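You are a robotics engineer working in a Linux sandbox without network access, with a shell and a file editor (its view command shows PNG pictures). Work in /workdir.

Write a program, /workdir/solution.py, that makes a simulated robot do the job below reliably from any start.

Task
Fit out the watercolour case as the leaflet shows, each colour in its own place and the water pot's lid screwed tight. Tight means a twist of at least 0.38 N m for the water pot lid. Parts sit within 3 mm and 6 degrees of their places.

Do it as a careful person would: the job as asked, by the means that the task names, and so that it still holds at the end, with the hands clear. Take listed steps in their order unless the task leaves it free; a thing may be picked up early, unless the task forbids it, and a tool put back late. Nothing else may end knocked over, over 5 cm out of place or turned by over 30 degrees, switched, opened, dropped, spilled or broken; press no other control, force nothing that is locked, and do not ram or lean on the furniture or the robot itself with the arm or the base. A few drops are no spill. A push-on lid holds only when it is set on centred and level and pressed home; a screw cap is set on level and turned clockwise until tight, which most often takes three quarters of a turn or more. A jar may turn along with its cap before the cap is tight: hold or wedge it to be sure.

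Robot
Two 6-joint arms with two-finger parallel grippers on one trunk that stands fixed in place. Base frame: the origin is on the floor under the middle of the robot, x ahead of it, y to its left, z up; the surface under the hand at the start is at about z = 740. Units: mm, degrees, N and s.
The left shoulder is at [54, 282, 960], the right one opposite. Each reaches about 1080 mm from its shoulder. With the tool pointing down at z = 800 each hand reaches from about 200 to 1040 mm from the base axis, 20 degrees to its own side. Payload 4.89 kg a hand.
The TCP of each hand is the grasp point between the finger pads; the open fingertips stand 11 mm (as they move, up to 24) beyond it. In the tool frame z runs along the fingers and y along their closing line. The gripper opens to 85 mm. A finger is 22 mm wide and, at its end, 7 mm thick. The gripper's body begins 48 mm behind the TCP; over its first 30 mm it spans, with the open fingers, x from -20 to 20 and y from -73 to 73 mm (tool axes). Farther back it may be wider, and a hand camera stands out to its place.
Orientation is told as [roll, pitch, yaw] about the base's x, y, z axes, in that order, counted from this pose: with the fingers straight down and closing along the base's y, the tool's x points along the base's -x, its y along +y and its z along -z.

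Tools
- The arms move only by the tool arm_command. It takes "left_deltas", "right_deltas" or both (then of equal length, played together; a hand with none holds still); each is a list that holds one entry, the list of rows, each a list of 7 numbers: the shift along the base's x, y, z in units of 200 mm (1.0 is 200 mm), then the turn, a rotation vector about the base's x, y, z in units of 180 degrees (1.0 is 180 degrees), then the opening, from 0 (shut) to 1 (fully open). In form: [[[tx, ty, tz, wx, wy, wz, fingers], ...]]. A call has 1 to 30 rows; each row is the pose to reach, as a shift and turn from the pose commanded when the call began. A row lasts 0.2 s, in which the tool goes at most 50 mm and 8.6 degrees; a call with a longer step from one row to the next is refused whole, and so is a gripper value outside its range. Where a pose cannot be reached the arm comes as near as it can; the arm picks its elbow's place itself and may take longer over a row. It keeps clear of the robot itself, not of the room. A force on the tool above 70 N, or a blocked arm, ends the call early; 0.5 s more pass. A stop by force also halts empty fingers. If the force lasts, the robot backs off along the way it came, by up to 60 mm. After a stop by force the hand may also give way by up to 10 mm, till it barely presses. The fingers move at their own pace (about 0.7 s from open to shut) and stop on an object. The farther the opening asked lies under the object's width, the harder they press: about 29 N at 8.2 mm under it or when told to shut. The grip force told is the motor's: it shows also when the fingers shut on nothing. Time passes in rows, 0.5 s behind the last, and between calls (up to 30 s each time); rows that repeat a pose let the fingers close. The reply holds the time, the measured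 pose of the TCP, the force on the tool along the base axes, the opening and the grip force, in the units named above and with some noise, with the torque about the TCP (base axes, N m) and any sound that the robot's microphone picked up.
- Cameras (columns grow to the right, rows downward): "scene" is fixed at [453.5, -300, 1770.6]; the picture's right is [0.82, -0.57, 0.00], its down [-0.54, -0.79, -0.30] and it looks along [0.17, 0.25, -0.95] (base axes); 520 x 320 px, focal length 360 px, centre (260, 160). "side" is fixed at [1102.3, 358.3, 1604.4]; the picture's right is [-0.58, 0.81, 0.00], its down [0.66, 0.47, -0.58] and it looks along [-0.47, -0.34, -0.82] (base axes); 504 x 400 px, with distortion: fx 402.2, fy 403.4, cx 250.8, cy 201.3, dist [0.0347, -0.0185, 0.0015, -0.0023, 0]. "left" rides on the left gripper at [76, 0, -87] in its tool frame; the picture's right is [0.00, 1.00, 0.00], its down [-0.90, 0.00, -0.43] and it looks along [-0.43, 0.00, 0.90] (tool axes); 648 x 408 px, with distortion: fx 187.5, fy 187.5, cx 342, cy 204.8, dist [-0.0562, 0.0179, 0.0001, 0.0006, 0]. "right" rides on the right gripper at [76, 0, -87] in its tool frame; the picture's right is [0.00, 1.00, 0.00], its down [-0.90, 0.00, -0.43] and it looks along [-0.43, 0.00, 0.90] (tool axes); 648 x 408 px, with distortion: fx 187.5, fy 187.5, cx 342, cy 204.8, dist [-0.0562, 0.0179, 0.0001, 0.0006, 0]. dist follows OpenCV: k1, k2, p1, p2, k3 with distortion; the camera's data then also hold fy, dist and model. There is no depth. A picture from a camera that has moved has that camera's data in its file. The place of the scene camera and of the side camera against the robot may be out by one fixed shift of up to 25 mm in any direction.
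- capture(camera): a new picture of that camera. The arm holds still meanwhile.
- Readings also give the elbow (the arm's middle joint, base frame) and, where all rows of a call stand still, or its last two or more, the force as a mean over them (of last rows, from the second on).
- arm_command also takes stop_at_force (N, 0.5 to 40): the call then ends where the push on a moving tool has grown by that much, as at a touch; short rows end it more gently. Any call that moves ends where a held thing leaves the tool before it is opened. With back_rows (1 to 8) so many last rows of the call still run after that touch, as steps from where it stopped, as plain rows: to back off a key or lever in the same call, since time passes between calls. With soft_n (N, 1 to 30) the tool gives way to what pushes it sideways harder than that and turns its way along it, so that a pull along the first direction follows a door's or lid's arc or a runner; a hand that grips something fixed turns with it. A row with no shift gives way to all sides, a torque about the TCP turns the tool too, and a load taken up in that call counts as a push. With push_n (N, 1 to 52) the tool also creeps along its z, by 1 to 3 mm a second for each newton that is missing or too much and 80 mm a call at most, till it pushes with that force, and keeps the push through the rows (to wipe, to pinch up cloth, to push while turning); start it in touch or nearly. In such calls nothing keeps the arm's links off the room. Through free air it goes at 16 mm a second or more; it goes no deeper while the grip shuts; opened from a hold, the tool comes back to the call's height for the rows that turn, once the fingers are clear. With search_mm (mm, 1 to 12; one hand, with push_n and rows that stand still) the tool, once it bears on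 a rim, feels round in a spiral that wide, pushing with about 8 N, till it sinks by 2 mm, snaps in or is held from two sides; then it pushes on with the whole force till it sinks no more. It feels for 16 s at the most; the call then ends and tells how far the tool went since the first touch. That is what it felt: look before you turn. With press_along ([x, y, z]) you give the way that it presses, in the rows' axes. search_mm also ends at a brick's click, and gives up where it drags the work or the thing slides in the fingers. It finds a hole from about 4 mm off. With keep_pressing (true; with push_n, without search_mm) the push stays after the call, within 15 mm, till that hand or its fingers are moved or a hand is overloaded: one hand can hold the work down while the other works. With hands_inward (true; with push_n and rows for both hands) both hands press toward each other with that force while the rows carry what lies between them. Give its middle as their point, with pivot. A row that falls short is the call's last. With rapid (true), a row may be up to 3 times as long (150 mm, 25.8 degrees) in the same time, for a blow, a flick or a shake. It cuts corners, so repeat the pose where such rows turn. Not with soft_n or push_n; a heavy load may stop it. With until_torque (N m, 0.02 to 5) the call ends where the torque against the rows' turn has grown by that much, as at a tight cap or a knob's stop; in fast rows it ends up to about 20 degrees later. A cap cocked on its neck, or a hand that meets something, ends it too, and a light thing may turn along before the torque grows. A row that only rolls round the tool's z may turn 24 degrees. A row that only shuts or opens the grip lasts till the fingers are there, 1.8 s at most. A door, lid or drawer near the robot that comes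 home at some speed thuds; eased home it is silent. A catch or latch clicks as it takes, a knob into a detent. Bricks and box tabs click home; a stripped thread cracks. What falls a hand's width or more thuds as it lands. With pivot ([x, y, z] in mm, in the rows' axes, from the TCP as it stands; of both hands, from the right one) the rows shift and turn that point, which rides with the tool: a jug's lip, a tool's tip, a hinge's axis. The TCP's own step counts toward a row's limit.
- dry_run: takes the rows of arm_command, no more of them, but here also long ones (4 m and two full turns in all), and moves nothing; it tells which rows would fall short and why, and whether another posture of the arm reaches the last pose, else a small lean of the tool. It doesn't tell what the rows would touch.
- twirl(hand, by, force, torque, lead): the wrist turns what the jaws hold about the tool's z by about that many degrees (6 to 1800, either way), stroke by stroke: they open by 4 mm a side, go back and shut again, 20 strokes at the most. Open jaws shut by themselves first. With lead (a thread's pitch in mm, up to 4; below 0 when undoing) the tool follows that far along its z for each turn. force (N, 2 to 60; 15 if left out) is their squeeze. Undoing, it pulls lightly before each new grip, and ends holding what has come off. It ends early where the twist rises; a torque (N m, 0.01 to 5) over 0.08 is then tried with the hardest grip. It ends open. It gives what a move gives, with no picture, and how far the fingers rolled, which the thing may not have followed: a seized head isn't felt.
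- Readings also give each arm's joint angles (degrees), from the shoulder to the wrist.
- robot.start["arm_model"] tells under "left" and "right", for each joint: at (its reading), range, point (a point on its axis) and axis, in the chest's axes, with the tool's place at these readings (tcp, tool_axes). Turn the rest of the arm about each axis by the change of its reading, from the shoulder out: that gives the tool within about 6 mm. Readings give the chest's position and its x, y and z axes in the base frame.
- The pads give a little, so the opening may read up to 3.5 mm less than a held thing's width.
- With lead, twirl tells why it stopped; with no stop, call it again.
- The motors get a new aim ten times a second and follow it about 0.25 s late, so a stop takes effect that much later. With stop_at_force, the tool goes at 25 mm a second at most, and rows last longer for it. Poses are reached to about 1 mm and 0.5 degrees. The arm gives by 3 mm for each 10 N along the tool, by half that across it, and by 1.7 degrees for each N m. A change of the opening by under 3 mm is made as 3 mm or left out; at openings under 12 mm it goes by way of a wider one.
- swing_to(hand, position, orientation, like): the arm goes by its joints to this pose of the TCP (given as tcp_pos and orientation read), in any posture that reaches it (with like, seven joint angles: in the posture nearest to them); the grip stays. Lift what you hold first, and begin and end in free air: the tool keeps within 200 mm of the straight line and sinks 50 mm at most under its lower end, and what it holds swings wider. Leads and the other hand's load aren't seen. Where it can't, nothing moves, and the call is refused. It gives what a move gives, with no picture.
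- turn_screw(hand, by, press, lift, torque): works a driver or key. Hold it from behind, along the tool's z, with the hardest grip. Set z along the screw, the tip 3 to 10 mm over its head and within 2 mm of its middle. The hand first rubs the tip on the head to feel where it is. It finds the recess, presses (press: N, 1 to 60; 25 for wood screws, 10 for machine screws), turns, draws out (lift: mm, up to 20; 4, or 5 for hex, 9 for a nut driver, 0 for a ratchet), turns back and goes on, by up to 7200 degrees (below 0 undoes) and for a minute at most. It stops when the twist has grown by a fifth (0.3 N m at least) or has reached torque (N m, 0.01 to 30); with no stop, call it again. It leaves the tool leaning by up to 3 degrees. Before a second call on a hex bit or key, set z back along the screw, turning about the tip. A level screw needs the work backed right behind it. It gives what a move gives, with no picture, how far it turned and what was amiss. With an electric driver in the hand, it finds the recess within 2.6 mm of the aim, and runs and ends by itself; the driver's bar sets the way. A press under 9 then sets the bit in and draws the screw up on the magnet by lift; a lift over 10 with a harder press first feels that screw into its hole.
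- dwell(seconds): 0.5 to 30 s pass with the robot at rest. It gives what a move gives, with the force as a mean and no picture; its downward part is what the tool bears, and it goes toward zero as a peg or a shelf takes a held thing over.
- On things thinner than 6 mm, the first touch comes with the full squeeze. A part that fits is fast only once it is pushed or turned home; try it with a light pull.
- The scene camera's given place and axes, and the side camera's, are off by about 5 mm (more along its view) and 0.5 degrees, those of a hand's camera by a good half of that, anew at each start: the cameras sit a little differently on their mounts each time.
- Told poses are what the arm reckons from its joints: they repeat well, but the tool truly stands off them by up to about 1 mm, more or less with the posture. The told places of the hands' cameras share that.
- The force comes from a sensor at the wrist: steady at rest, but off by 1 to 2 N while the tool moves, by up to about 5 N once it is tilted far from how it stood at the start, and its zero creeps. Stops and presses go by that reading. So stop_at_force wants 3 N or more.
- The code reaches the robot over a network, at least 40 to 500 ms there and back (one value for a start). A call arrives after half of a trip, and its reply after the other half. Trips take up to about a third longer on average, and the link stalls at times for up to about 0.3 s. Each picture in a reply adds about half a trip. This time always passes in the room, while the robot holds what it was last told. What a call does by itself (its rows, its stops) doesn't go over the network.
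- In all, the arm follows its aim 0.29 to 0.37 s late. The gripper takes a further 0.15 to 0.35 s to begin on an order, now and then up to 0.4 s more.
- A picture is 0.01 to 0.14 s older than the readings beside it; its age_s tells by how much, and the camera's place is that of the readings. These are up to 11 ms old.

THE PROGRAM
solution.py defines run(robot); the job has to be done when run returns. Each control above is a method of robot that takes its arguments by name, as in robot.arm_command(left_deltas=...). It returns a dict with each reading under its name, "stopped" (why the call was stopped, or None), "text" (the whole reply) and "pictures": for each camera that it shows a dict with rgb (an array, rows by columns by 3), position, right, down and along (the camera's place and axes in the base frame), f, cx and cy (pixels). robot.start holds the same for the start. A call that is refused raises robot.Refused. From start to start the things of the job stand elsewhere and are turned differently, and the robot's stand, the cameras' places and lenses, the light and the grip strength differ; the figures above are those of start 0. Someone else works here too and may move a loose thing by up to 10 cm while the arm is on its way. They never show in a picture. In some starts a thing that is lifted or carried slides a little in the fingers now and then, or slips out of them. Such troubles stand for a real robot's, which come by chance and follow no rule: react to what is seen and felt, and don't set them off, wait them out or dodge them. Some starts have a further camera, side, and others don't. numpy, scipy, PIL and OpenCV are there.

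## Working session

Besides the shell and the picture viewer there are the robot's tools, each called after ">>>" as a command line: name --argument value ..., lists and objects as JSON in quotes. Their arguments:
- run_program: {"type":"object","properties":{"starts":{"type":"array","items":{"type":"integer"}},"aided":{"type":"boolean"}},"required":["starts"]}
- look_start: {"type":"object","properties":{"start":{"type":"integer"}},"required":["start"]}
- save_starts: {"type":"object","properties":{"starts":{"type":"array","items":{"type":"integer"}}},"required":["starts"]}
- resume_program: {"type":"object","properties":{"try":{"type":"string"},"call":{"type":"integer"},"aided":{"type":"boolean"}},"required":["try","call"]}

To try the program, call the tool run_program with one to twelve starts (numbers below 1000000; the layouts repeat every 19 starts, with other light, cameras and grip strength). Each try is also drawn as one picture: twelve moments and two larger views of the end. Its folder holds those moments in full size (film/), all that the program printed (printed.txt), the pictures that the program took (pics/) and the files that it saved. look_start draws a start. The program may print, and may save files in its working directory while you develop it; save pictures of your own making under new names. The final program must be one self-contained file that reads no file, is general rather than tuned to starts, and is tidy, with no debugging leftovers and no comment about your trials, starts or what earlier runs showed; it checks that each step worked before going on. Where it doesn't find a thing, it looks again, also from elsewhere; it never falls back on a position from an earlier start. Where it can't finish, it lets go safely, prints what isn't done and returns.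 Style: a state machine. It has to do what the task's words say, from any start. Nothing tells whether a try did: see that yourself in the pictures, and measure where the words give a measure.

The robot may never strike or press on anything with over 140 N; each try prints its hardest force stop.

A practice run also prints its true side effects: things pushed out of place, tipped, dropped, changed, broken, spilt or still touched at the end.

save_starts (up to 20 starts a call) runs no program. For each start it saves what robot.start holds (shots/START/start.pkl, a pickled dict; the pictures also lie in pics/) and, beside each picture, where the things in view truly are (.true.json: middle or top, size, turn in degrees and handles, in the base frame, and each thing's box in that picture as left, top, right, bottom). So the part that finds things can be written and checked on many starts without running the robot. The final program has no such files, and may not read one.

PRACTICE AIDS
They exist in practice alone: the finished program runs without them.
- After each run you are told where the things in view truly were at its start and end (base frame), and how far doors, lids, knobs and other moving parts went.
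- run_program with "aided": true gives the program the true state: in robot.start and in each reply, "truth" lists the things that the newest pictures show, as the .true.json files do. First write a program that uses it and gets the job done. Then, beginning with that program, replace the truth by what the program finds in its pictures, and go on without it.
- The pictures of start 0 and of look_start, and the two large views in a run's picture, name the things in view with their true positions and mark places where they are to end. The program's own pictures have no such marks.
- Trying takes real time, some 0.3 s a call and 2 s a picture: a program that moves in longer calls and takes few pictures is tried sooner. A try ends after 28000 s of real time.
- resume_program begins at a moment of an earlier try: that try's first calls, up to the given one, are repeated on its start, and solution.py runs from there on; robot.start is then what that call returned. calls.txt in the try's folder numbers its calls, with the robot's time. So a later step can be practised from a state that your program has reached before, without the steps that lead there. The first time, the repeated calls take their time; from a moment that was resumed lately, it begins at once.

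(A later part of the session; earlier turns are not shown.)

```bash
cd /workdir && cat src/1_head.py src/6_scene.py src/7_arm.py; cat s68.py; cat shim.py; cat mk.py
```

```text
"""Fits out the watercolour case in the order that its leaflet shows.

Units are mm, degrees and N. A pose is a 4 x 4 matrix in the robot's base frame.
"""
import functools
import itertools
import time
from collections import namedtuple

import cv2
import numpy as np
from scipy.ndimage import map_coordinates
from scipy.optimize import linear_sum_assignment
from scipy.spatial import ConvexHull
from scipy.spatial.transform import Rotation



# ---------------------------------------------------------------- what is where



class Part:
    """A part as last seen. A pan's step follows from its colour, so it may change."""

    def __init__(self, step):
        self.step, self.kind = step, step.kind
        self.pose, self.share, self.tries = None, 0.0, 0
        self.seated = self.is_tight = self.in_the_way = False
        self.paint, self.cake_signs, self.pieces, self.misses = None, [None, None], [], []

    def blocks(self):
        return [] if self.pose is None else moved(self.pose, self.kind.body)

    def seated_shape(self):
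        return self.kind.shape if self.kind is not PAN else PAINTED_TOP if self.colour() > 0 else WHITE_TOP

    def colour(self):
        return list(PAINTS).index(self.step.name.split()[0])

    def is_pale(self):
        return self.kind is PAN and not is_coloured(self.paint)

    def shows_cake(self):
        """Whether a close look found a cake of paint on this pan's top."""
        top, bottom = self.cake_signs
        return top is not None and (top > 1 or bottom is not None and top >= bottom)

    def is_doubtful(self):
        """Whether this is a pan that has yet to show its paint from above."""
        return self.kind is PAN and (self.paint is None or self.is_pale() and not self.shows_cake())

    def is_bound_for_seat(self):
        return not (self.is_doubtful() or self.in_the_way)

    def is_ready(self):
        """Whether nothing is left to do with this part but to seat it."""
        return not (self.is_doubtful() or self.kind is LID or self.kind is SHUT_POT and not self.is_tight)

    def is_miscast(self):
        """Whether this is a pan that was dealt a colour which suits it badly."""
        return self.kind is PAN and not self.is_doubtful() and self.paint[self.colour()] > self.paint.min() + 1

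    def colour_costs(self):
        """How badly this pan, as it was seen, would fill the place of each colour."""
        if self.pose is None:
            return np.ones(len(PAINTS))
        costs = np.minimum(BLANK_COSTS if self.paint is None else self.paint, 1.5 if self.is_doubtful() else 3)
        return costs - 5 * self.share - 0.05 * np.eye(len(PAINTS))[self.colour()]

    def looks_right(self, pose, views):
        """Whether the views show this part's colour and face at a pose."""
        if self.kind is not PAN:
            return hue_fits(self.kind, pose, views) and not (self.kind is RAIL and is_overturned(pose, views))
        costs = paint_costs(pose, views)
        return costs is not None and costs[self.colour()] < costs.min() + 0.6

    def take(self, sighting):
        if self.pose is not None and self.pose[:3, 2] @ sighting.pose[:3, 2] < 0:
            self.turn_over()
        paint = sighting.paint if tilt_of(sighting.pose) < 45 else None
        self.paint = paint if paint is None or self.paint is None else (self.paint + 2 * paint) / 3
        self.pose, self.share = sighting.pose, sighting.share

    def turn_over(self):
        self.pose, self.paint, self.cake_signs = self.pose @ turn(180 * Y), None, self.cake_signs[::-1]


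class Scene:
    """The work station, the case and the parts."""

    def __init__(self, case):
        self.station = self.case = case
        self.parts = [Part(step) for step in LEAFLET]
        self.refuted = []

    def is_in_case(self, pose):
        return not Obstacles(moved(self.case, [CASE_OUTLINE])).clear(place_of(pose), 1)

    def levels_at(self, kind, pose):
        """The heights of what a part may lie on there."""
        beyond = (np.abs(place_of(inverse(self.station @ MAT[0]) @ pose)) - MAT[1])[:2].max()
        if self.is_in_case(pose):
            levels = [FLOOR, FLOOR + (6 if kind is BRUSH else 3)]
        else:
            levels = [0] * int(beyond < kind.size.max() / 2) + [-MAT_THICKNESS] * int(beyond > -15) \
                + [REST_HEIGHT] * (kind is BRUSH)
        return self.station[2, 3] + np.array(levels)

    def best_views(self, views, pose, count=4):
        """The nearest views that show a place and its surroundings."""
        around = place_of(pose) + 18 * np.array([X, -X, Y, -Y])
        pots = [b for part in self.of_kind(POT) + self.of_kind(SHUT_POT) for b in part.blocks()]
        screens = moved(self.station, LEAFLET_STAND + [TUB]) + [b for b in pots if distance(b[0], pose) > 22]
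        showing = (v for v in views if v.sees(around).all() and not hidden(v.eye, place_of(pose)[None], screens)[0])
        return sorted(showing, key=lambda v: np.linalg.norm(v.eye - place_of(pose)))[:count]

    def of_kind(self, kind):
        return [part for part in self.parts if part.kind is kind]

    def part_blocks(self, but=None):
        return [b for part in self.parts if part is not but for b in part.blocks()]

    def standing(self, but=None):
        """Everything that stands on the table or the mat."""
        return moved(self.station, FURNITURE) + moved(self.case, CASE.blocks + [CASE_FLOOR]) + self.part_blocks(but)

    def obstacles(self, but=None, extra=()):
        return Obstacles(moved(shift(-Z) @ self.station, [TABLE, MAT]) + self.standing(but) + list(extra))

    def screens(self, part, point):
        """What may hide the edges of a part near this point."""
        blocks = moved(self.station, [MAT] + LEAFLET_STAND) + moved(self.case, CASE.blocks) \
            + [b for other in self.parts if other is not part and other.kind is not RAIL for b in other.blocks()]
        return [b for b in blocks if Obstacles([b]).clear(point, 2) and not Obstacles([b]).clear(point, 90)]

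    def seat(self, part):
        return self.case @ part.step.seat

    def nearest_seat(self, part):
        seats = (self.seat(part) @ spin(yaw) for yaw in part.kind.turns)
        return min(seats, key=lambda seat: angle_apart(seat, part.pose))

    def misfit(self, part, pose):
        """How far a pose is from the part's seat; from 1 on, the part would lie on or beside the seat's rim."""
        seat = self.nearest_seat(part)
        if part.kind.is_round:
            angle = tilt_of(pose)
        elif part.kind is BRUSH:
            angle = angle_between(pose[:3, 0], seat[:3, 0])
        else:
            angle = angle_apart(seat, pose)
        rise = pose[2, 3] - seat[2, 3]
        return max(distance(pose, seat) / 3, rise / 2.5, min(rise, angle / 7), angle / 18)

    def is_seated(self, part, views):
        """Whether the views show the part in its seat, and no pose out of it explains them clearly better."""
        if not part.is_ready() or self.misfit(part, part.pose) > 2:
            return False
        seat = self.nearest_seat(part)
        shape, blocks = part.seated_shape(), self.screens(part, place_of(seat))
        pose, share = fit(shape, seat, views, [1, 1, 0.1, 0.1, 0.1, 2], blocks, reaches=(4, 3, 2))
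        if share < LEAST_SHARE or not part.looks_right(pose, views):
            return False
        starts = [part.pose] + [shift(3.5 * way) @ seat for way in (X, -X, Y, -Y, Z)] if len(views) > 1 else []
        rivals = [fit(shape, start, views, [3, 3, 3, 6, 6, 5], blocks) for start in starts]
        rivals = [rival for rival in rivals if rival[0][2, 3] > seat[2, 3] - 2.5]
        return self.misfit(part, best_of(rivals + [(pose, 1.25 * share)])[0]) < 1

    def bears_pans(self, part):
        return part.kind is RAIL and part.seated and any(
            pan.seated and pan.step.seat[0, 3] == part.step.seat[0, 3] for pan in self.of_kind(PAN))

    def judge(self, part, views):
        """Notes whether a part is seated, and tells it."""
        part.seated = self.is_seated(part, views)
        if part.seated:
            part.pose = self.nearest_seat(part)
        return part.seated

    def join(self, lid):
        """Makes one part of the lid and the pot in its ring; gives it."""
        index, shut = self.parts.index(lid), Part(SHUT_POT_STEP)
        shut.pieces, self.parts[index - 1:index + 1] = self.parts[index - 1:index + 1], [shut]
        shut.pose = put_at(lid.pose, [*lid.pose[:2, 3], self.seat(shut)[2, 3]])
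        return shut

    def split(self, shut):
        """Undoes a joining; gives the lid."""
        index = self.parts.index(shut)
        self.parts[index:index + 1] = shut.pieces
        return shut.pieces[1]

    def refute(self, part):
        """Gives a part's pose up, and distrusts such a sighting from now on."""
        self.refuted.append((part.kind, part.pose))
        part.pose = None

    def reconsider(self):
        """Forgets what was refuted, and takes a shut pot that is lost to have come apart."""
        self.refuted.clear()
        for shut in self.of_kind(SHUT_POT):
            if shut.pose is None:
                self.split(shut)
                for piece in shut.pieces:
                    piece.pose, piece.seated = None, False

    def make_room(self, part):
        """Marks one of the loose parts round a part or its seat to be laid aside; another one with each try."""
        places = place_of(np.array([part.pose, self.seat(part)]))
        near = [other for other in self.parts if other is not part and other.pose is not None and not other.seated
                and not Obstacles(other.blocks()).clear(places, 55)]
        if near and not part.in_the_way:
            near[part.tries % len(near)].in_the_way = True
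        part.in_the_way = False

    def follow_case(self, views):
        """Updates the case's pose, and that of all that lies in it; tells whether it was seen."""
        if not views:
            return False
        blocks = self.part_blocks()
        case, share = fit(CASE, self.case, views, [3, 3, 0.01, 0.01, 0.01, 0.3 * len(views)], blocks)
        if share < 0.4:
            x, y, z = place_of(self.case)
            yaws = yaw_of(self.case) + np.arange(-40, 41, 2)
            for guess in itertools.islice(spot(CASE, views, (x - 300, x + 300, y - 350, y + 350), z, yaws, 3), 3):
                near = moved(guess @ inverse(self.case), blocks)
                other = fit(CASE, guess, views, [5, 5, 0.01, 0.01, 0.01, 3], near, reaches=(8, 5, 3, 2, 2))
                case, share = best_of([(case, share), other])
        if share < LEAST_SHARE:
            return False
        for part in self.parts:
            if part.seated:
                part.pose = case @ inverse(self.case) @ part.pose
        self.case = case
        return True

    def sight(self, part, guess, views):
        return locate(part.kind, guess, views, self.levels_at(part.kind, guess), self.screens(part, place_of(guess)))

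    def is_taken(self, pose, others):
        """Whether something else is known to be at this place; a seated rail may bear things, all but at its middle."""
        blocks = moved(self.station, LEAFLET_STAND + [TUB]) + moved(self.case, CASE_WALLS)
        for part in self.parts + others:
            blocks += [(part.pose, np.ones(3))] if part.kind is RAIL and part.seated else part.blocks()
        x, y, _ = carry(inverse(self.station), place_of(pose))
        on_table = -204 < x < (200 if abs(y) > 160 else 110) and abs(y) < 540
        return not (on_table and Obstacles(blocks).clear(place_of(pose), 5))

    def guesses(self, kind, views, in_case):
        """Yields poses at which a part of this kind may lie in or beside the case, the likeliest first."""
        ground = corners(*(moved(self.case, [CASE_OUTLINE]) if in_case else moved(self.station, [TABLE]))[0])
        area = np.ravel([(axis.min() - 20, axis.max() + 20) for axis in ground.T[:2]])
        yaws = [0] if kind.is_round else np.arange(0, 180, 4 if kind.size[0] > 100 else 12)
        z = self.station[2, 3] + kind.size[2] / 2 + (8 if kind is BRUSH or in_case else -3)
        spots = spot(kind.shape, views, area, z, yaws, 1.5 if kind is PAN else 2, kind.hues)
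        return (pose for pose in itertools.islice(spots, 400) if self.is_in_case(pose) == in_case)

    def discover(self, step, views, wanted):
        """Parts of this step's kind at places where nothing is known to be, the clearest first."""
        kind, sure, faint = step.kind, [], []
        for in_case, patience in ((False, 25), (True, 8)):
            for guess in self.guesses(kind, views, in_case):
                near = [] if self.is_taken(guess, sure) else self.best_views(views, guess)
                if len(near) > 1 and (kind is PAN or hue_fits(kind, guess, near)):
                    part = Part(step)
                    part.take(self.sight(part, guess, near))
                    part.share -= 0.12 * in_case + 0.15 * sum(other is kind and distance(pose, part.pose) < 12
                                                              for other, pose in self.refuted)
                    patience -= part.share < LEAST_SHARE
                    (sure if part.share > SURE_SHARE and not self.is_taken(part.pose, sure) else faint).append(part)
                if len(sure) >= wanted:
                    return sure
                if patience < 0:
                    break
        for part in sorted(faint, key=lambda part: -part.share):
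            if part.share > LEAST_SHARE and not self.is_taken(part.pose, sure):
                sure.append(part)
        return sure

    def survey(self, views):
        """Checks the parts that the views show from near by, and seeks all that are missing."""
        for part in self.parts:
            near = [] if part.pose is None or self.bears_pans(part) else self.best_views(views, part.pose)
            if len(near) > 1 and np.linalg.norm(near[1].eye - place_of(part.pose)) < 280:
                if not self.judge(part, near):
                    part.take(self.sight(part, part.pose, near))
                    if part.share < LEAST_SHARE:
                        part.pose = None
            if part.pose is None:
                part.paint, part.cake_signs = None, [None, None]
        for kind in (RAIL, BRUSH, SHUT_POT, POT, LID, DISH, SPONGE):
            missing = [part for part in self.of_kind(kind) if part.pose is None]
            for part, found in zip(missing, self.discover(missing[0].step, views, len(missing)) if missing else ()):
                part.pose, part.share = found.pose, found.share
        unclear = [pan for pan in self.of_kind(PAN) if not pan.seated
                   and (pan.is_doubtful() or pan.is_miscast() or pan.share < SURE_SHARE)]
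        self.deal_colours(self.discover(unclear[0].step, views, np.inf) if unclear else [])

    def deal_colours(self, newcomers=()):
        """Gives each free place the pan that suits it best, all things considered; a pan seen before is favoured."""
        places = [i for i, part in enumerate(self.parts) if part.kind is PAN and not part.seated]
        pans = [self.parts[i] for i in places]
        steps, colours = [pan.step for pan in pans], [pan.colour() for pan in pans]
        costs = [pan.colour_costs() - 0.7 * (pan.pose is not None) for pan in pans] \
            + [pan.colour_costs() for pan in newcomers]
        pans += newcomers
        for row, column in zip(*linear_sum_assignment(np.reshape(costs, (-1, len(PAINTS)))[:, colours])):
            pans[row].step, self.parts[places[column]] = steps[column], pans[row]


# ---------------------------------------------------------------- the arms

class Setback(Exception):
    """Something went otherwise than planned."""


class Arm:
    """One arm: its readings, its commanded pose (aim), its reach and its camera."""

    def __init__(self, robot, name):
        start = robot.start
        self.robot, self.name, self.side = robot, name, 1 if name == 'left' else -1
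        self.shoulder = np.add(start['arm_model'][name]['point'][0], start['chest position'])
        self.mount, self.wood = np.eye(4), np.ones(3)
        self.read(start)
        self.aim, self.opening = self.pose, FULL_OPENING

    def read(self, reply):
        roll, pitch, yaw = reply[f'{self.name}_orientation']
        self.pose = shift(reply[f'{self.name}_tcp_pos']) @ spin(yaw) @ turn(pitch * Y) @ turn(roll * X) @ DOWN
        self.width, self.squeeze = reply[f'{self.name}_width'], reply[f'{self.name}_grasp_force']
        self.torque = np.array(reply[f'{self.name}_wrist_torque'])

    def wrist(self, position, axis):
        """For a TCP and tool axis: the wrist's joints, its middle link's direction and the arm's stretch."""
        joint = position - 242 * axis
        x, y, _ = joint - self.shoulder
        azimuth = np.arctan2(y, x) + self.side * np.arcsin(134 / max(np.hypot(x, y), 134))
        across = np.array([-np.sin(azimuth), np.cos(azimuth), 0])
        link = unit(np.cross(axis, across))
        way = joint - 100 * link - self.shoulder
        joints = joint - np.array([0 * link, 100 * link, 100 * link - 127 * self.side * across])
        return joints, link, np.linalg.norm(way - (way @ across) * across)

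    def roll(self, tool):
        """The last joint's angle at this pose."""
        _, link, _ = self.wrist(place_of(tool), tool[:3, 2])
        return np.degrees(np.arctan2(-link @ tool[:3, 1], -link @ tool[:3, 0]))

    def posed(self, position, axis, roll):
        _, link, _ = self.wrist(position, axis)
        tool = shift(position)
        tool[:3, :3] = np.c_[-link, np.cross(link, axis), axis]
        return tool @ spin(-roll)

    def reaches(self, tool, slack=0):
        return self.wrist(place_of(tool), tool[:3, 2])[2] < 809 + slack and abs(self.roll(tool)) < 168 + slack

    def room(self, tool, obstacles, limit, load=()):
        """How far the hand, the wrist and a load stay from the obstacles at this pose, up to a limit."""
        points = np.vstack([hand_points(round(self.opening)), np.reshape(load, (-1, 3))])
        joints = self.wrist(place_of(tool), tool[:3, 2])[0]
        return min(obstacles.gap(carry(tool, points), limit), obstacles.gap(joints, limit + 60) - 60)

    def drawn_in(self, tool):
        """The pose, moved toward the shoulder as far as the arm's length demands."""
        joints, _, stretch = self.wrist(place_of(tool), tool[:3, 2])
        return shift(unit((self.shoulder - joints[0]) * [1, 1, 0]) * 1.1 * max(0, stretch - 806)) @ tool

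    def line(self, start, goal, step, arc=8):
        """Poses along a straight line, in steps that a row can take and with the roll kept in range."""
        ends = np.array([[*place_of(pose), *pose[:3, 2], self.roll(pose)] for pose in (start, goal)])
        count = max(1, int(np.ceil(np.linalg.norm(ends[1, :3] - ends[0, :3]) / step)))
        while True:
            poses = [self.posed(p[:3], unit(p[3:6]), p[6]) for p in np.linspace(*ends, count + 1)]
            widest = max(angle_apart(a, b) for a, b in zip(poses, poses[1:]))
            if widest < arc + 0.2:
                return poses[1:]
            count = int(count * widest / arc) + 1

    def play(self, poses, **options):
        """Runs through poses in as few calls as may be; tells whether a stop that was asked for ended it."""
        while poses:
            batch = list(itertools.takewhile(lambda pose: angle_apart(self.aim, pose) < 150, poses[:30]))
            rows = [[*place_of(pose - self.aim) / 200, *turn_of(pose @ inverse(self.aim)) / 180,
                     self.opening / FULL_OPENING] for pose in batch]
            try:
                reply = self.robot.arm_command(**{f'{self.name}_deltas': [np.array(rows).tolist()]}, **options)
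            except self.robot.Refused as refusal:
                raise Setback(f'a move was refused: {refusal}') from refusal
            self.read(reply)
            poses, self.aim = poses[len(batch):], batch[-1]
            if reply['stopped']:
                self.aim = self.pose
                if 'asked' in reply['stopped'] or 'search_mm' in options and 'sank' in reply['stopped']:
                    return True
                raise Setback(reply['stopped'])
        return False

    def go(self, *goals):
        """Moves through free air, pausing at each corner."""
        legs = zip((self.aim,) + goals, goals)
        self.play([pose for start, goal in legs for pose in self.line(start, goal, 45) + [goal]])
        error = place_of(self.pose - self.aim)
        if np.linalg.norm(error) > 5 or angle_apart(self.pose, self.aim) > 4:
            self.aim = self.pose
            raise Setback(f'the {self.name} arm fell short')
        self.aim = shift(0.3 * error) @ self.aim

    def withdraw(self, way):
        """Leaves what it has touched, gently at first."""
        near = shift(9 * unit(way)) @ self.aim
        self.play(self.line(self.aim, near, 3) + self.line(near, self.drawn_in(shift(way) @ self.aim), 15))
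        self.aim = self.pose

    def feel(self, goal, creep, step, force):
        """Moves toward a goal, in short steps over the last stretch; tells whether something was touched."""
        way = place_of(goal - self.aim)
        near = shift(-unit(way) * min(creep, 0.9 * np.linalg.norm(way))) @ goal
        return self.play(self.line(self.aim, near, 4.5) + self.line(near, goal, step), stop_at_force=force)

    def press(self, poses, force, **options):
        """Runs through poses while pushing along the tool, then takes the push off; gives the torque under it."""
        ended = self.play(poses, push_n=force, **options)
        torque = self.torque
        if not ended:
            self.aim = self.pose @ shift(0.3 * force * Z)
            self.play([self.pose])
        return torque

    def idle_torque(self):
        """The mean of a few readings at rest."""
        readings = []
        for _ in range(4):
            self.play([self.aim])
            readings.append(self.torque)
        return np.mean(readings, 0)

    def is_laden(self):
        """Whether the jaws press on something."""
        return self.squeeze > 3 and self.width > 8

    def set_jaws(self, opening):
        self.opening = float(np.clip(opening, 0, FULL_OPENING))
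        self.play([self.aim] * 2)

    def look(self):
        """A picture, with the camera placed by the tool's reading so that seeing and gripping agree."""
        picture = self.robot.capture(camera=self.name)['pictures'][self.name]
        picture = dict(picture, position=carry(self.pose, CAMERA_AT))
        hand = moved(self.pose, finger_blocks(self.width) + palm_blocks(self.width))
        return View(picture, self.mount, hand, self.wood)
from t_plan2 import *
from rv import load
for n in range(1,19):
  o=''
  for k in (0,1):
    arms=arms_of(n); S=scene(n,1); p=S.parts[k]
    if k: S.parts[0].pose=S.seat(S.parts[0]); S.parts[0].seated=True
    p.pose=p.pose@turn(180*X); t0=time.time(); o+=' |'
    for i in range(4):
        pl=Planner(S,arms,p); plan=pl.direct(p.pose) or pl.topple(p.pose) or pl.detour(p.pose)
        if not plan: o+=' FAIL'; break
        a=plan.arm; o+=' %s:%s'%(a.name[0],plan.purpose); a.aim=shift(32*Z)@p.pose@plan.grip.pose; a.opening=27
        try: w=route(a,shift(25*Z)@plan.target@plan.grip.pose,749,S.obstacles(but=p),carry(inverse(plan.grip.pose),skin(p.kind.body,12.)))
        except Setback as e: o+='(NOWAY)'
        if plan.purpose==SEAT: break
        p.pose=flat(p.kind,plan.target) if plan.purpose==LAY else plan.target@plan.grip.pose@inverse(UPENDED@END_HOLD)@shift(4*Z)
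    o+=' %.1fs'%(time.time()-t0)
  print(n,o)


# ======== dev shim
import pickle as _pk, time as _tm, traceback as _tb
_log=open('log.txt','w'); _V=[]; _S={'state':'','t':0,'truth':{},'n':0}
def _L(*a): print('%6.1f'%_S['t'],*a,file=_log,flush=True)
def _p(T): return 'None' if T is None else '(%.1f %.1f %.1f|t%.1f y%.1f)'%(*place_of(T),tilt_of(T),yaw_of(T))
def _t(T): return '(%.1f %.1f %.1f|t%.1f h%.1f)'%(*place_of(T),angle_between(T[:3,2],-Z),heading_of(T))
class _R:
    def __init__(s,r): s.r=r; s.start=r.start; s.Refused=r.Refused
    def arm_command(s,**k):
        h='left' if 'left_deltas' in k else 'right'; r=s.r.arm_command(**k); _S['t']=r['t']; _S['n']+=1; rows=k[h+'_deltas'][0]
        _L('   #%d'%_S['n'],h[0],len(rows),{a:b for a,b in k.items() if 'deltas' not in a} or '','o%.0f'%(rows[-1][6]*85),r[h+'_tcp_pos'],r[h+'_orientation'],'F',r[h+'_force'],'T',r[h+'_wrist_torque'],'w',r[h+'_width'],r[h+'_grasp_force'],r['stopped'] or '',
           ' '.join(l for l in r['text'].split('\n') if any(w in l for w in('sound','search','short','felt','heard','note'))))
        return r
    def capture(s,**k):
        r=s.r.capture(**k); _S['n']+=1; _S['truth']=r.get('truth'); _S['pic']=r['pictures'][k['camera']]; return r
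_look=Arm.look
def _lk(a):
    v=_look(a); j=_S['job']; p=j.part; sc=j.scene
    _V.append(dict(note=_S.get('note'),n=_S['n'],hand=a.name,pic={**{k:x for k,x in _S['pic'].items() if k!='rgb'},'position':place_of(v.told)},mount=a.mount,wood=a.wood,tool=a.pose,width=a.width,state=_S['state'],truth=_S['truth'],
        part=p and p.step.name,case=sc and sc.case,station=sc and sc.station,parts=sc and [(q.step.name,q.pose,q.seated,q.paint) for q in sc.parts],plan=j.plan and (j.plan.grip.pose,j.plan.target,j.plan.purpose)))
    _L('   #%d pic'%_S['n'],a.name); _pk.dump(_V,open('V.pkl','wb')); return v
Arm.look=_lk
def _near(T):
    c=[t for t in (_S['truth'] or []) if 'case' not in t['name']]
    if not c or T is None: return ''
    t=min(c,key=lambda t:np.linalg.norm(t['centre']-place_of(T))); e=place_of(T)-t['centre']
    return 'TRUE %s e%s t%s y%s'%(t['name'],e.round(1),t['tilt'],t['yaw']) if np.linalg.norm(e)<25 else ''
def _wrap(name):
    f=getattr(Job,name)
    def g(j):
        _S['state']=name; _L(name,j.part and j.part.step.name,'cpu%.0f'%_tm.process_time())
        try: r=f(j)
        except Setback as e: _L('  SETBACK',e); raise
        except ValueError: _L('  SETBACK',_tb.format_exc()); raise
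        if name in('set_up','seek'):
            _L('  case',_p(j.scene.case),'mounts',[place_of(a.mount).round(1) for a in j.arms])
            for q in j.scene.parts: _L('    ',q.step.name,_p(q.pose),'%.2f'%getattr(q,'share',0),'?' if q.is_doubtful() else '','S' if q.seated else '')
        if name=='look': _L('  seen',_p(j.part.pose),'%.2f'%j.part.share,_near(j.part.pose),'plan',j.plan.arm.name,j.plan.purpose,_t(j.part.pose@j.plan.grip.pose),'>',_t(j.plan.target@j.plan.grip.pose),'w%.0f/%.0f'%j.plan.grip[1:])
        if name=='peep': _L('  shadows',j.part.cake_signs)
        return r
    setattr(Job,name,g)
for _n in 'set_up seek look peep nudge topple take bring lay seat check set_lid_on start_thread lift_pot clamp_pot tighten hand_back recover inspect finish'.split(): _wrap(_n)
_fc=Scene.follow_case
def _fcase(s,v):
    r=_fc(s,v); j=_S['job']
    if _S['state']=='bring': _L('  held',_near(j.part.pose),'case',_p(j.scene.case))
    return r
Scene.follow_case=_fcase
_lw=Job.lower
def _lower(j,d):
    h=_lw(j,d); _L('  height %.1f'%h); return h
Job.lower=_lower
_is=Scene.is_seated
def _iss(s,p,v):
    r=_is(s,p,v)
    if not r and p.seated: _L('  NOTSEATED',p.step.name,len(v))
    return r
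Scene.is_seated=_iss
def run(robot):
    j=_S['job']=Job(_R(robot))
    try: j.run()
    except Exception: _L(_tb.format_exc()); print(_tb.format_exc()[-600:])
    print('t',_S['t'],'cpu',round(_tm.process_time()))
import glob,sys,os
import re
def text(): return re.sub(r'\n{4,}','\n\n\n',re.sub(r'(\n# -{20,} .*\n)\n(?=\n?(class|def|@))',r'\1\n',''.join(open(f).read().strip('\n')+'\n\n\n' for f in sorted(glob.glob('/workdir/src/[0-9]*.py'))))).rstrip()+'\n'
t='/workdir/.M%d'%os.getpid(); open(t,'w').write(text()); os.replace(t,'/workdir/M.py')
if len(sys.argv)>1:
    open('/workdir/solution.py','w').write(text()+''.join(open(f).read() for f in sys.argv[1:] if f!='final'))
```

```bash
cd /workdir && export OMP_NUM_THREADS=1 && cat t_plan2.py && cat src/2_geom.py | sed -n 1,200p && python mk.py && time python s68.py
```

```text
from dev import *
from tr import ld
import sys
LAY=pickle.load(open('cache/layouts.pkl','rb'))
def scene(n,seed=0):
    rng=np.random.default_rng(seed)
    if n in LAY:
        e=LAY[n]; case=e['case']; L=[(a,b,d) for a,b,c,d in e['parts']]
    else: case,L=pickle.load(open('cache/scene%d.pkl'%(n+19),'rb'))
    j=lambda T,s:spin_about(shift(rng.normal(0,s,2),0)@T,rng.normal(0,s*.2 if T is case else s)) if seed else T
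    S=Scene(j(case,.7))
    for p,(nm,pose,paint) in zip(S.parts,L): p.pose,p.paint=j(pose,.5),paint
    return S
def flat(kind,t):
    up=t[2,:3]; ax=np.eye(3)[np.abs(up).argmax()]*np.sign(up[np.abs(up).argmax()]); f=put_at(swing(t[:3,:3]@ax,Z)@t,place_of(t)); f[2,3]=749.3+kind.height(f); return f
def gripinfo(kind,g):
    mid=inverse(g.pose)[:3,3]; ease=kind.depth-(fingertip(g.width)-mid[2]); return ease,mid[0]
def arms_of(n):
    class R: start=ld(n%19)
    return Arm(R,'left'),Arm(R,'right')
if __name__=='__main__':
  for n in eval(sys.argv[1]):
   for seed in eval(sys.argv[2]) if len(sys.argv)>2 else [0]:
    arms=arms_of(n); S=scene(n,seed); out='%d %s:'%(n,place_of(S.case)[:2].round()); T0=time.time()
    for p in S.parts:
        t0=time.time(); o=''; odd=False
        for k in range(5):
            pl=Planner(S,arms,p); plan=pl.direct(p.pose) if tilt_of(p.pose)<45 else None
            if p.is_pale() and k==0 and not pl.peeps(p.pose): o+='(nopeep)'; plan=None
            plan=plan or pl.detour(p.pose) or pl.nudge(p.pose)
            if plan is None: o+='FAIL'; odd=True; break
            a=plan.arm; a.aim=plan.target@plan.grip.pose; t1,t2=(angle_between((q@plan.grip.pose)[:3,2],-Z) for q in(p.pose,plan.target))
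            ease,off=gripinfo(p.kind,plan.grip)
            o+='%s[%d>%d w%d+%d%s%s%s]'%(a.name[0],t1,t2,plan.grip.width,plan.grip.opening-plan.grip.width,' E%.1f'%ease if ease>.5 else '',' o%.0f'%off if abs(off)>1 and p.kind is PAN else '','' if (plan.purpose==SEAT) else ' t%d>%d'%(tilt_of(p.pose),tilt_of(plan.target)))
            odd|=(p.kind is SPONGE and plan.grip.width>30) or ('-v' in sys.argv and (ease>.5 or not (plan.purpose==SEAT) or abs(off)>1 and p.kind is PAN))
            if (plan.purpose==SEAT): p.pose=plan.target; p.seated=True; break
            o+='NUDGE'*(plan.purpose==NUDGE); odd|=plan.purpose==NUDGE; p.pose=plan.target if plan.purpose==NUDGE else flat(p.kind,plan.target); p.cake_signs=[2,None]
        dt=time.time()-t0
        if odd or dt>4: out+=' '+p.step.name[:7]+':'+o+('(%.0fs)'%dt if dt>2 else '')
    print(out,'%.0fs'%(time.time()-T0),flush=True)

# ---------------------------------------------------------------- geometry

X, Y, Z = np.eye(3)


def unit(v):
    v = np.asarray(v, float)
    return v / (np.linalg.norm(v, axis=-1, keepdims=True) + 1e-12)


def shift(*xyz):
    pose = np.eye(4)
    pose[:3, 3] = np.hstack(xyz)
    return pose


def turn(vector):
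    pose = np.eye(4)
    pose[:3, :3] = Rotation.from_rotvec(vector, degrees=True).as_matrix()
    return pose


def spin(degrees):
    return turn(Z * degrees)


def spin_about(pose, degrees):
    """The pose, turned about the upright through its origin."""
    return put_at(spin(degrees) @ pose, place_of(pose))


def inverse(pose):
    return np.linalg.inv(pose)


def carry(pose, points):
    return np.asarray(points, float) @ pose[:3, :3].T + pose[:3, 3]


def place_of(pose):
    return pose[..., :3, 3]


def put_at(pose, position):
    pose = pose.copy()
    pose[:3, 3] = position
    return pose


def turn_of(pose):
    return Rotation.from_matrix(pose[:3, :3]).as_rotvec(degrees=True)


def yaw_of(pose):
    return np.degrees(np.arctan2(pose[1, 0] - pose[0, 1], pose[0, 0] + pose[1, 1]))


def angle_between(a, b):
    return np.degrees(np.arccos(np.clip(unit(a) @ unit(b), -1, 1)))


def tilt_of(pose):
    return angle_between(pose[:3, 2], Z)


def angle_apart(a, b):
    return np.linalg.norm(turn_of(inverse(a) @ b))


def swing(a, b):
    """The shortest turn that takes direction a to direction b."""
    return turn(unit(np.cross(a, b)) * angle_between(a, b))


def midway(a, b):
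    return put_at(a @ turn(turn_of(inverse(a) @ b) / 2), place_of(a + b) / 2)


def wrap(degrees, period=360):
    return (degrees + period / 2) % period - period / 2


def distance(a, b):
    """Horizontal distance of two poses."""
    return np.linalg.norm(a[:2, 3] - b[:2, 3])


def block(x0, x1, y0, y1, z0, z1):
    """A box as (pose of its middle, half sizes)."""
    low, high = np.array([x0, y0, z0], float), np.array([x1, y1, z1], float)
    return shift((low + high) / 2), np.abs(high - low) / 2


def moved(pose, blocks):
    return [(pose @ middle, half) for middle, half in blocks]


def corners(middle, half):
    return carry(middle, np.array(list(itertools.product((-1, 1), repeat=3))) * half)


def skin(blocks, spacing):
    """Points on the faces of boxes."""
    points = []
    for middle, half in blocks:
        axes = [np.linspace(-1, 1, int(np.ceil(2 * h / spacing)) + 1) for h in half]
        grid = np.stack(np.meshgrid(*axes), -1).reshape(-1, 3)
        points.append(carry(middle, grid[np.abs(grid).max(1) == 1] * half))
    return np.vstack(points)


class Obstacles:
    """Boxes to keep clear of."""

    def __init__(self, blocks):
        self.middles = np.array([middle for middle, _ in blocks])
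        self.halves = np.array([half for _, half in blocks])
        self.extents = np.einsum('nij,nj->ni', np.abs(self.middles[:, :3, :3]), self.halves)

    def gap(self, points, limit):
        """Least distance from the points to the boxes, up to a limit; below zero inside one."""
        points, places = np.atleast_2d(points), place_of(self.middles)
        apart = np.maximum(points.min(0) - places, places - points.max(0)) - self.extents
        near = apart.max(1) < limit
        out = np.abs((points - places[near, None]) @ self.middles[near, :3, :3]) - self.halves[near, None]
        away = np.linalg.norm(np.maximum(out, 0), axis=2) + np.minimum(out.max(2), 0)
        return away.min(initial=limit)

    def clear(self, points, margin):
        return self.gap(points, margin) >= margin


def hidden(eye, points, blocks):
    """Which of the sight lines from the eye to the points pass through a box."""
    if not blocks or not len(points):
        return np.zeros(len(points), bool)
    middles = np.array([b[0] for b in blocks])
    halves = np.array([b[1] for b in blocks])[:, None]
    start = (eye - place_of(middles))[:, None] @ middles[:, :3, :3]
    way = (points - eye) @ middles[:, :3, :3] + 1e-9
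    a, b = (-halves - start) / way, (halves - start) / way
    enter, leave = np.minimum(a, b).max(2), np.maximum(a, b).min(2)
    return ((enter < leave) & (enter < 1) & (leave > 0)).any(0)


# ---------------------------------------------------------------- the gripper

DOWN = turn(180 * Y)
CAMERA_AT = np.array([76.0, 0.0, -87.0])
FULL_OPENING = 85.0
HOUSING = [block(38, 102, -26, 26, -124, -74), block(-44, 44, -44, 44, -292, -150)]


def fingertip(width):
    """How far the fingertips stand beyond the TCP at this opening."""
    return 24.3 - 57.15 + np.sqrt(57.15 ** 2 - (width / 2 - 5.5) ** 2)


def finger_blocks(width):
    tip, y = fingertip(width), width / 2
    return [block(-11, 11, s * y, s * (y + thickness), tip - back, tip - front)
            for s in (1, -1) for thickness, front, back in ((7, 0, 7), (13.5, 7, 41))]


def palm_blocks(width):
    tip, y, span = fingertip(width), width / 2, 62 + 0.13 * width
    return [block(-19, 19, s * (y + 1), s * (y + 34), tip - 60, tip - 41) for s in (1, -1)] \
        + [block(-20, 20, -span, span, -85, -40), block(-38, 38, -42, 42, -150, -72)]


@functools.lru_cache(maxsize=None)
def finger_points(opening, width):
    """Points on the fingers as they go from an opening to a width."""
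    return skin(finger_blocks(opening) + finger_blocks(width), 4.0)


@functools.lru_cache(maxsize=None)
def palm_points(opening):
    """Points on the hand behind its fingers."""
    return skin(palm_blocks(opening) + HOUSING, 18.0)


@functools.lru_cache(maxsize=None)
def hand_points(opening):
    return np.vstack([skin(finger_blocks(opening), 12.0), palm_points(opening)])


def heading_of(tool):
    """The tool's yaw, once it is stood upright."""
    return yaw_of(swing(tool[:3, 2], -Z) @ tool @ DOWN)
1  | r:topple r:seat 0.1s | r:topple r:seat 0.1s
2  | r:topple r:seat 0.1s | r:topple r:seat 0.1s
3  | r:lay l:seat(NOWAY) 0.9s | r:lay r:seat(NOWAY) 1.1s
4  | r:topple r:seat 0.1s | r:topple r:seat 0.1s
5  | r:topple r:seat 0.1s | r:topple r:seat 0.1s
6  | r:topple l:seat 0.2s | r:topple r:seat 0.1s
7  | r:topple r:seat 0.1s | r:topple r:seat 0.1s
8  | r:topple l:seat 0.1s | r:topple r:seat 0.1s
9  | r:lay r:seat(NOWAY) 1.0s | r:lay r:seat(NOWAY) 1.1s
10  | r:topple r:seat 0.1s | r:topple r:seat 0.1s
11  | r:topple r:seat 0.1s | r:topple r:seat 0.1s
12  | r:topple r:seat 0.1s | r:lay r:seat(NOWAY) 1.2s
13  | r:topple r:seat 0.2s | r:topple r:seat 0.1s
14  | r:topple r:seat 0.1s | r:topple r:seat 0.1s
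15  | r:lay r:seat(NOWAY) 1.1s | r:lay r:seat(NOWAY) 1.2s
16  | r:topple r:seat 0.1s | r:topple r:seat 0.1s
17  | r:topple r:seat 0.1s | r:topple r:seat 0.1s
18  | r:lay r:lay(NOWAY) l:lay FAIL 6.1s | r:topple r:seat 0.2s
real	0m17.188s
user	0m17.058s
sys	0m0.116s
```

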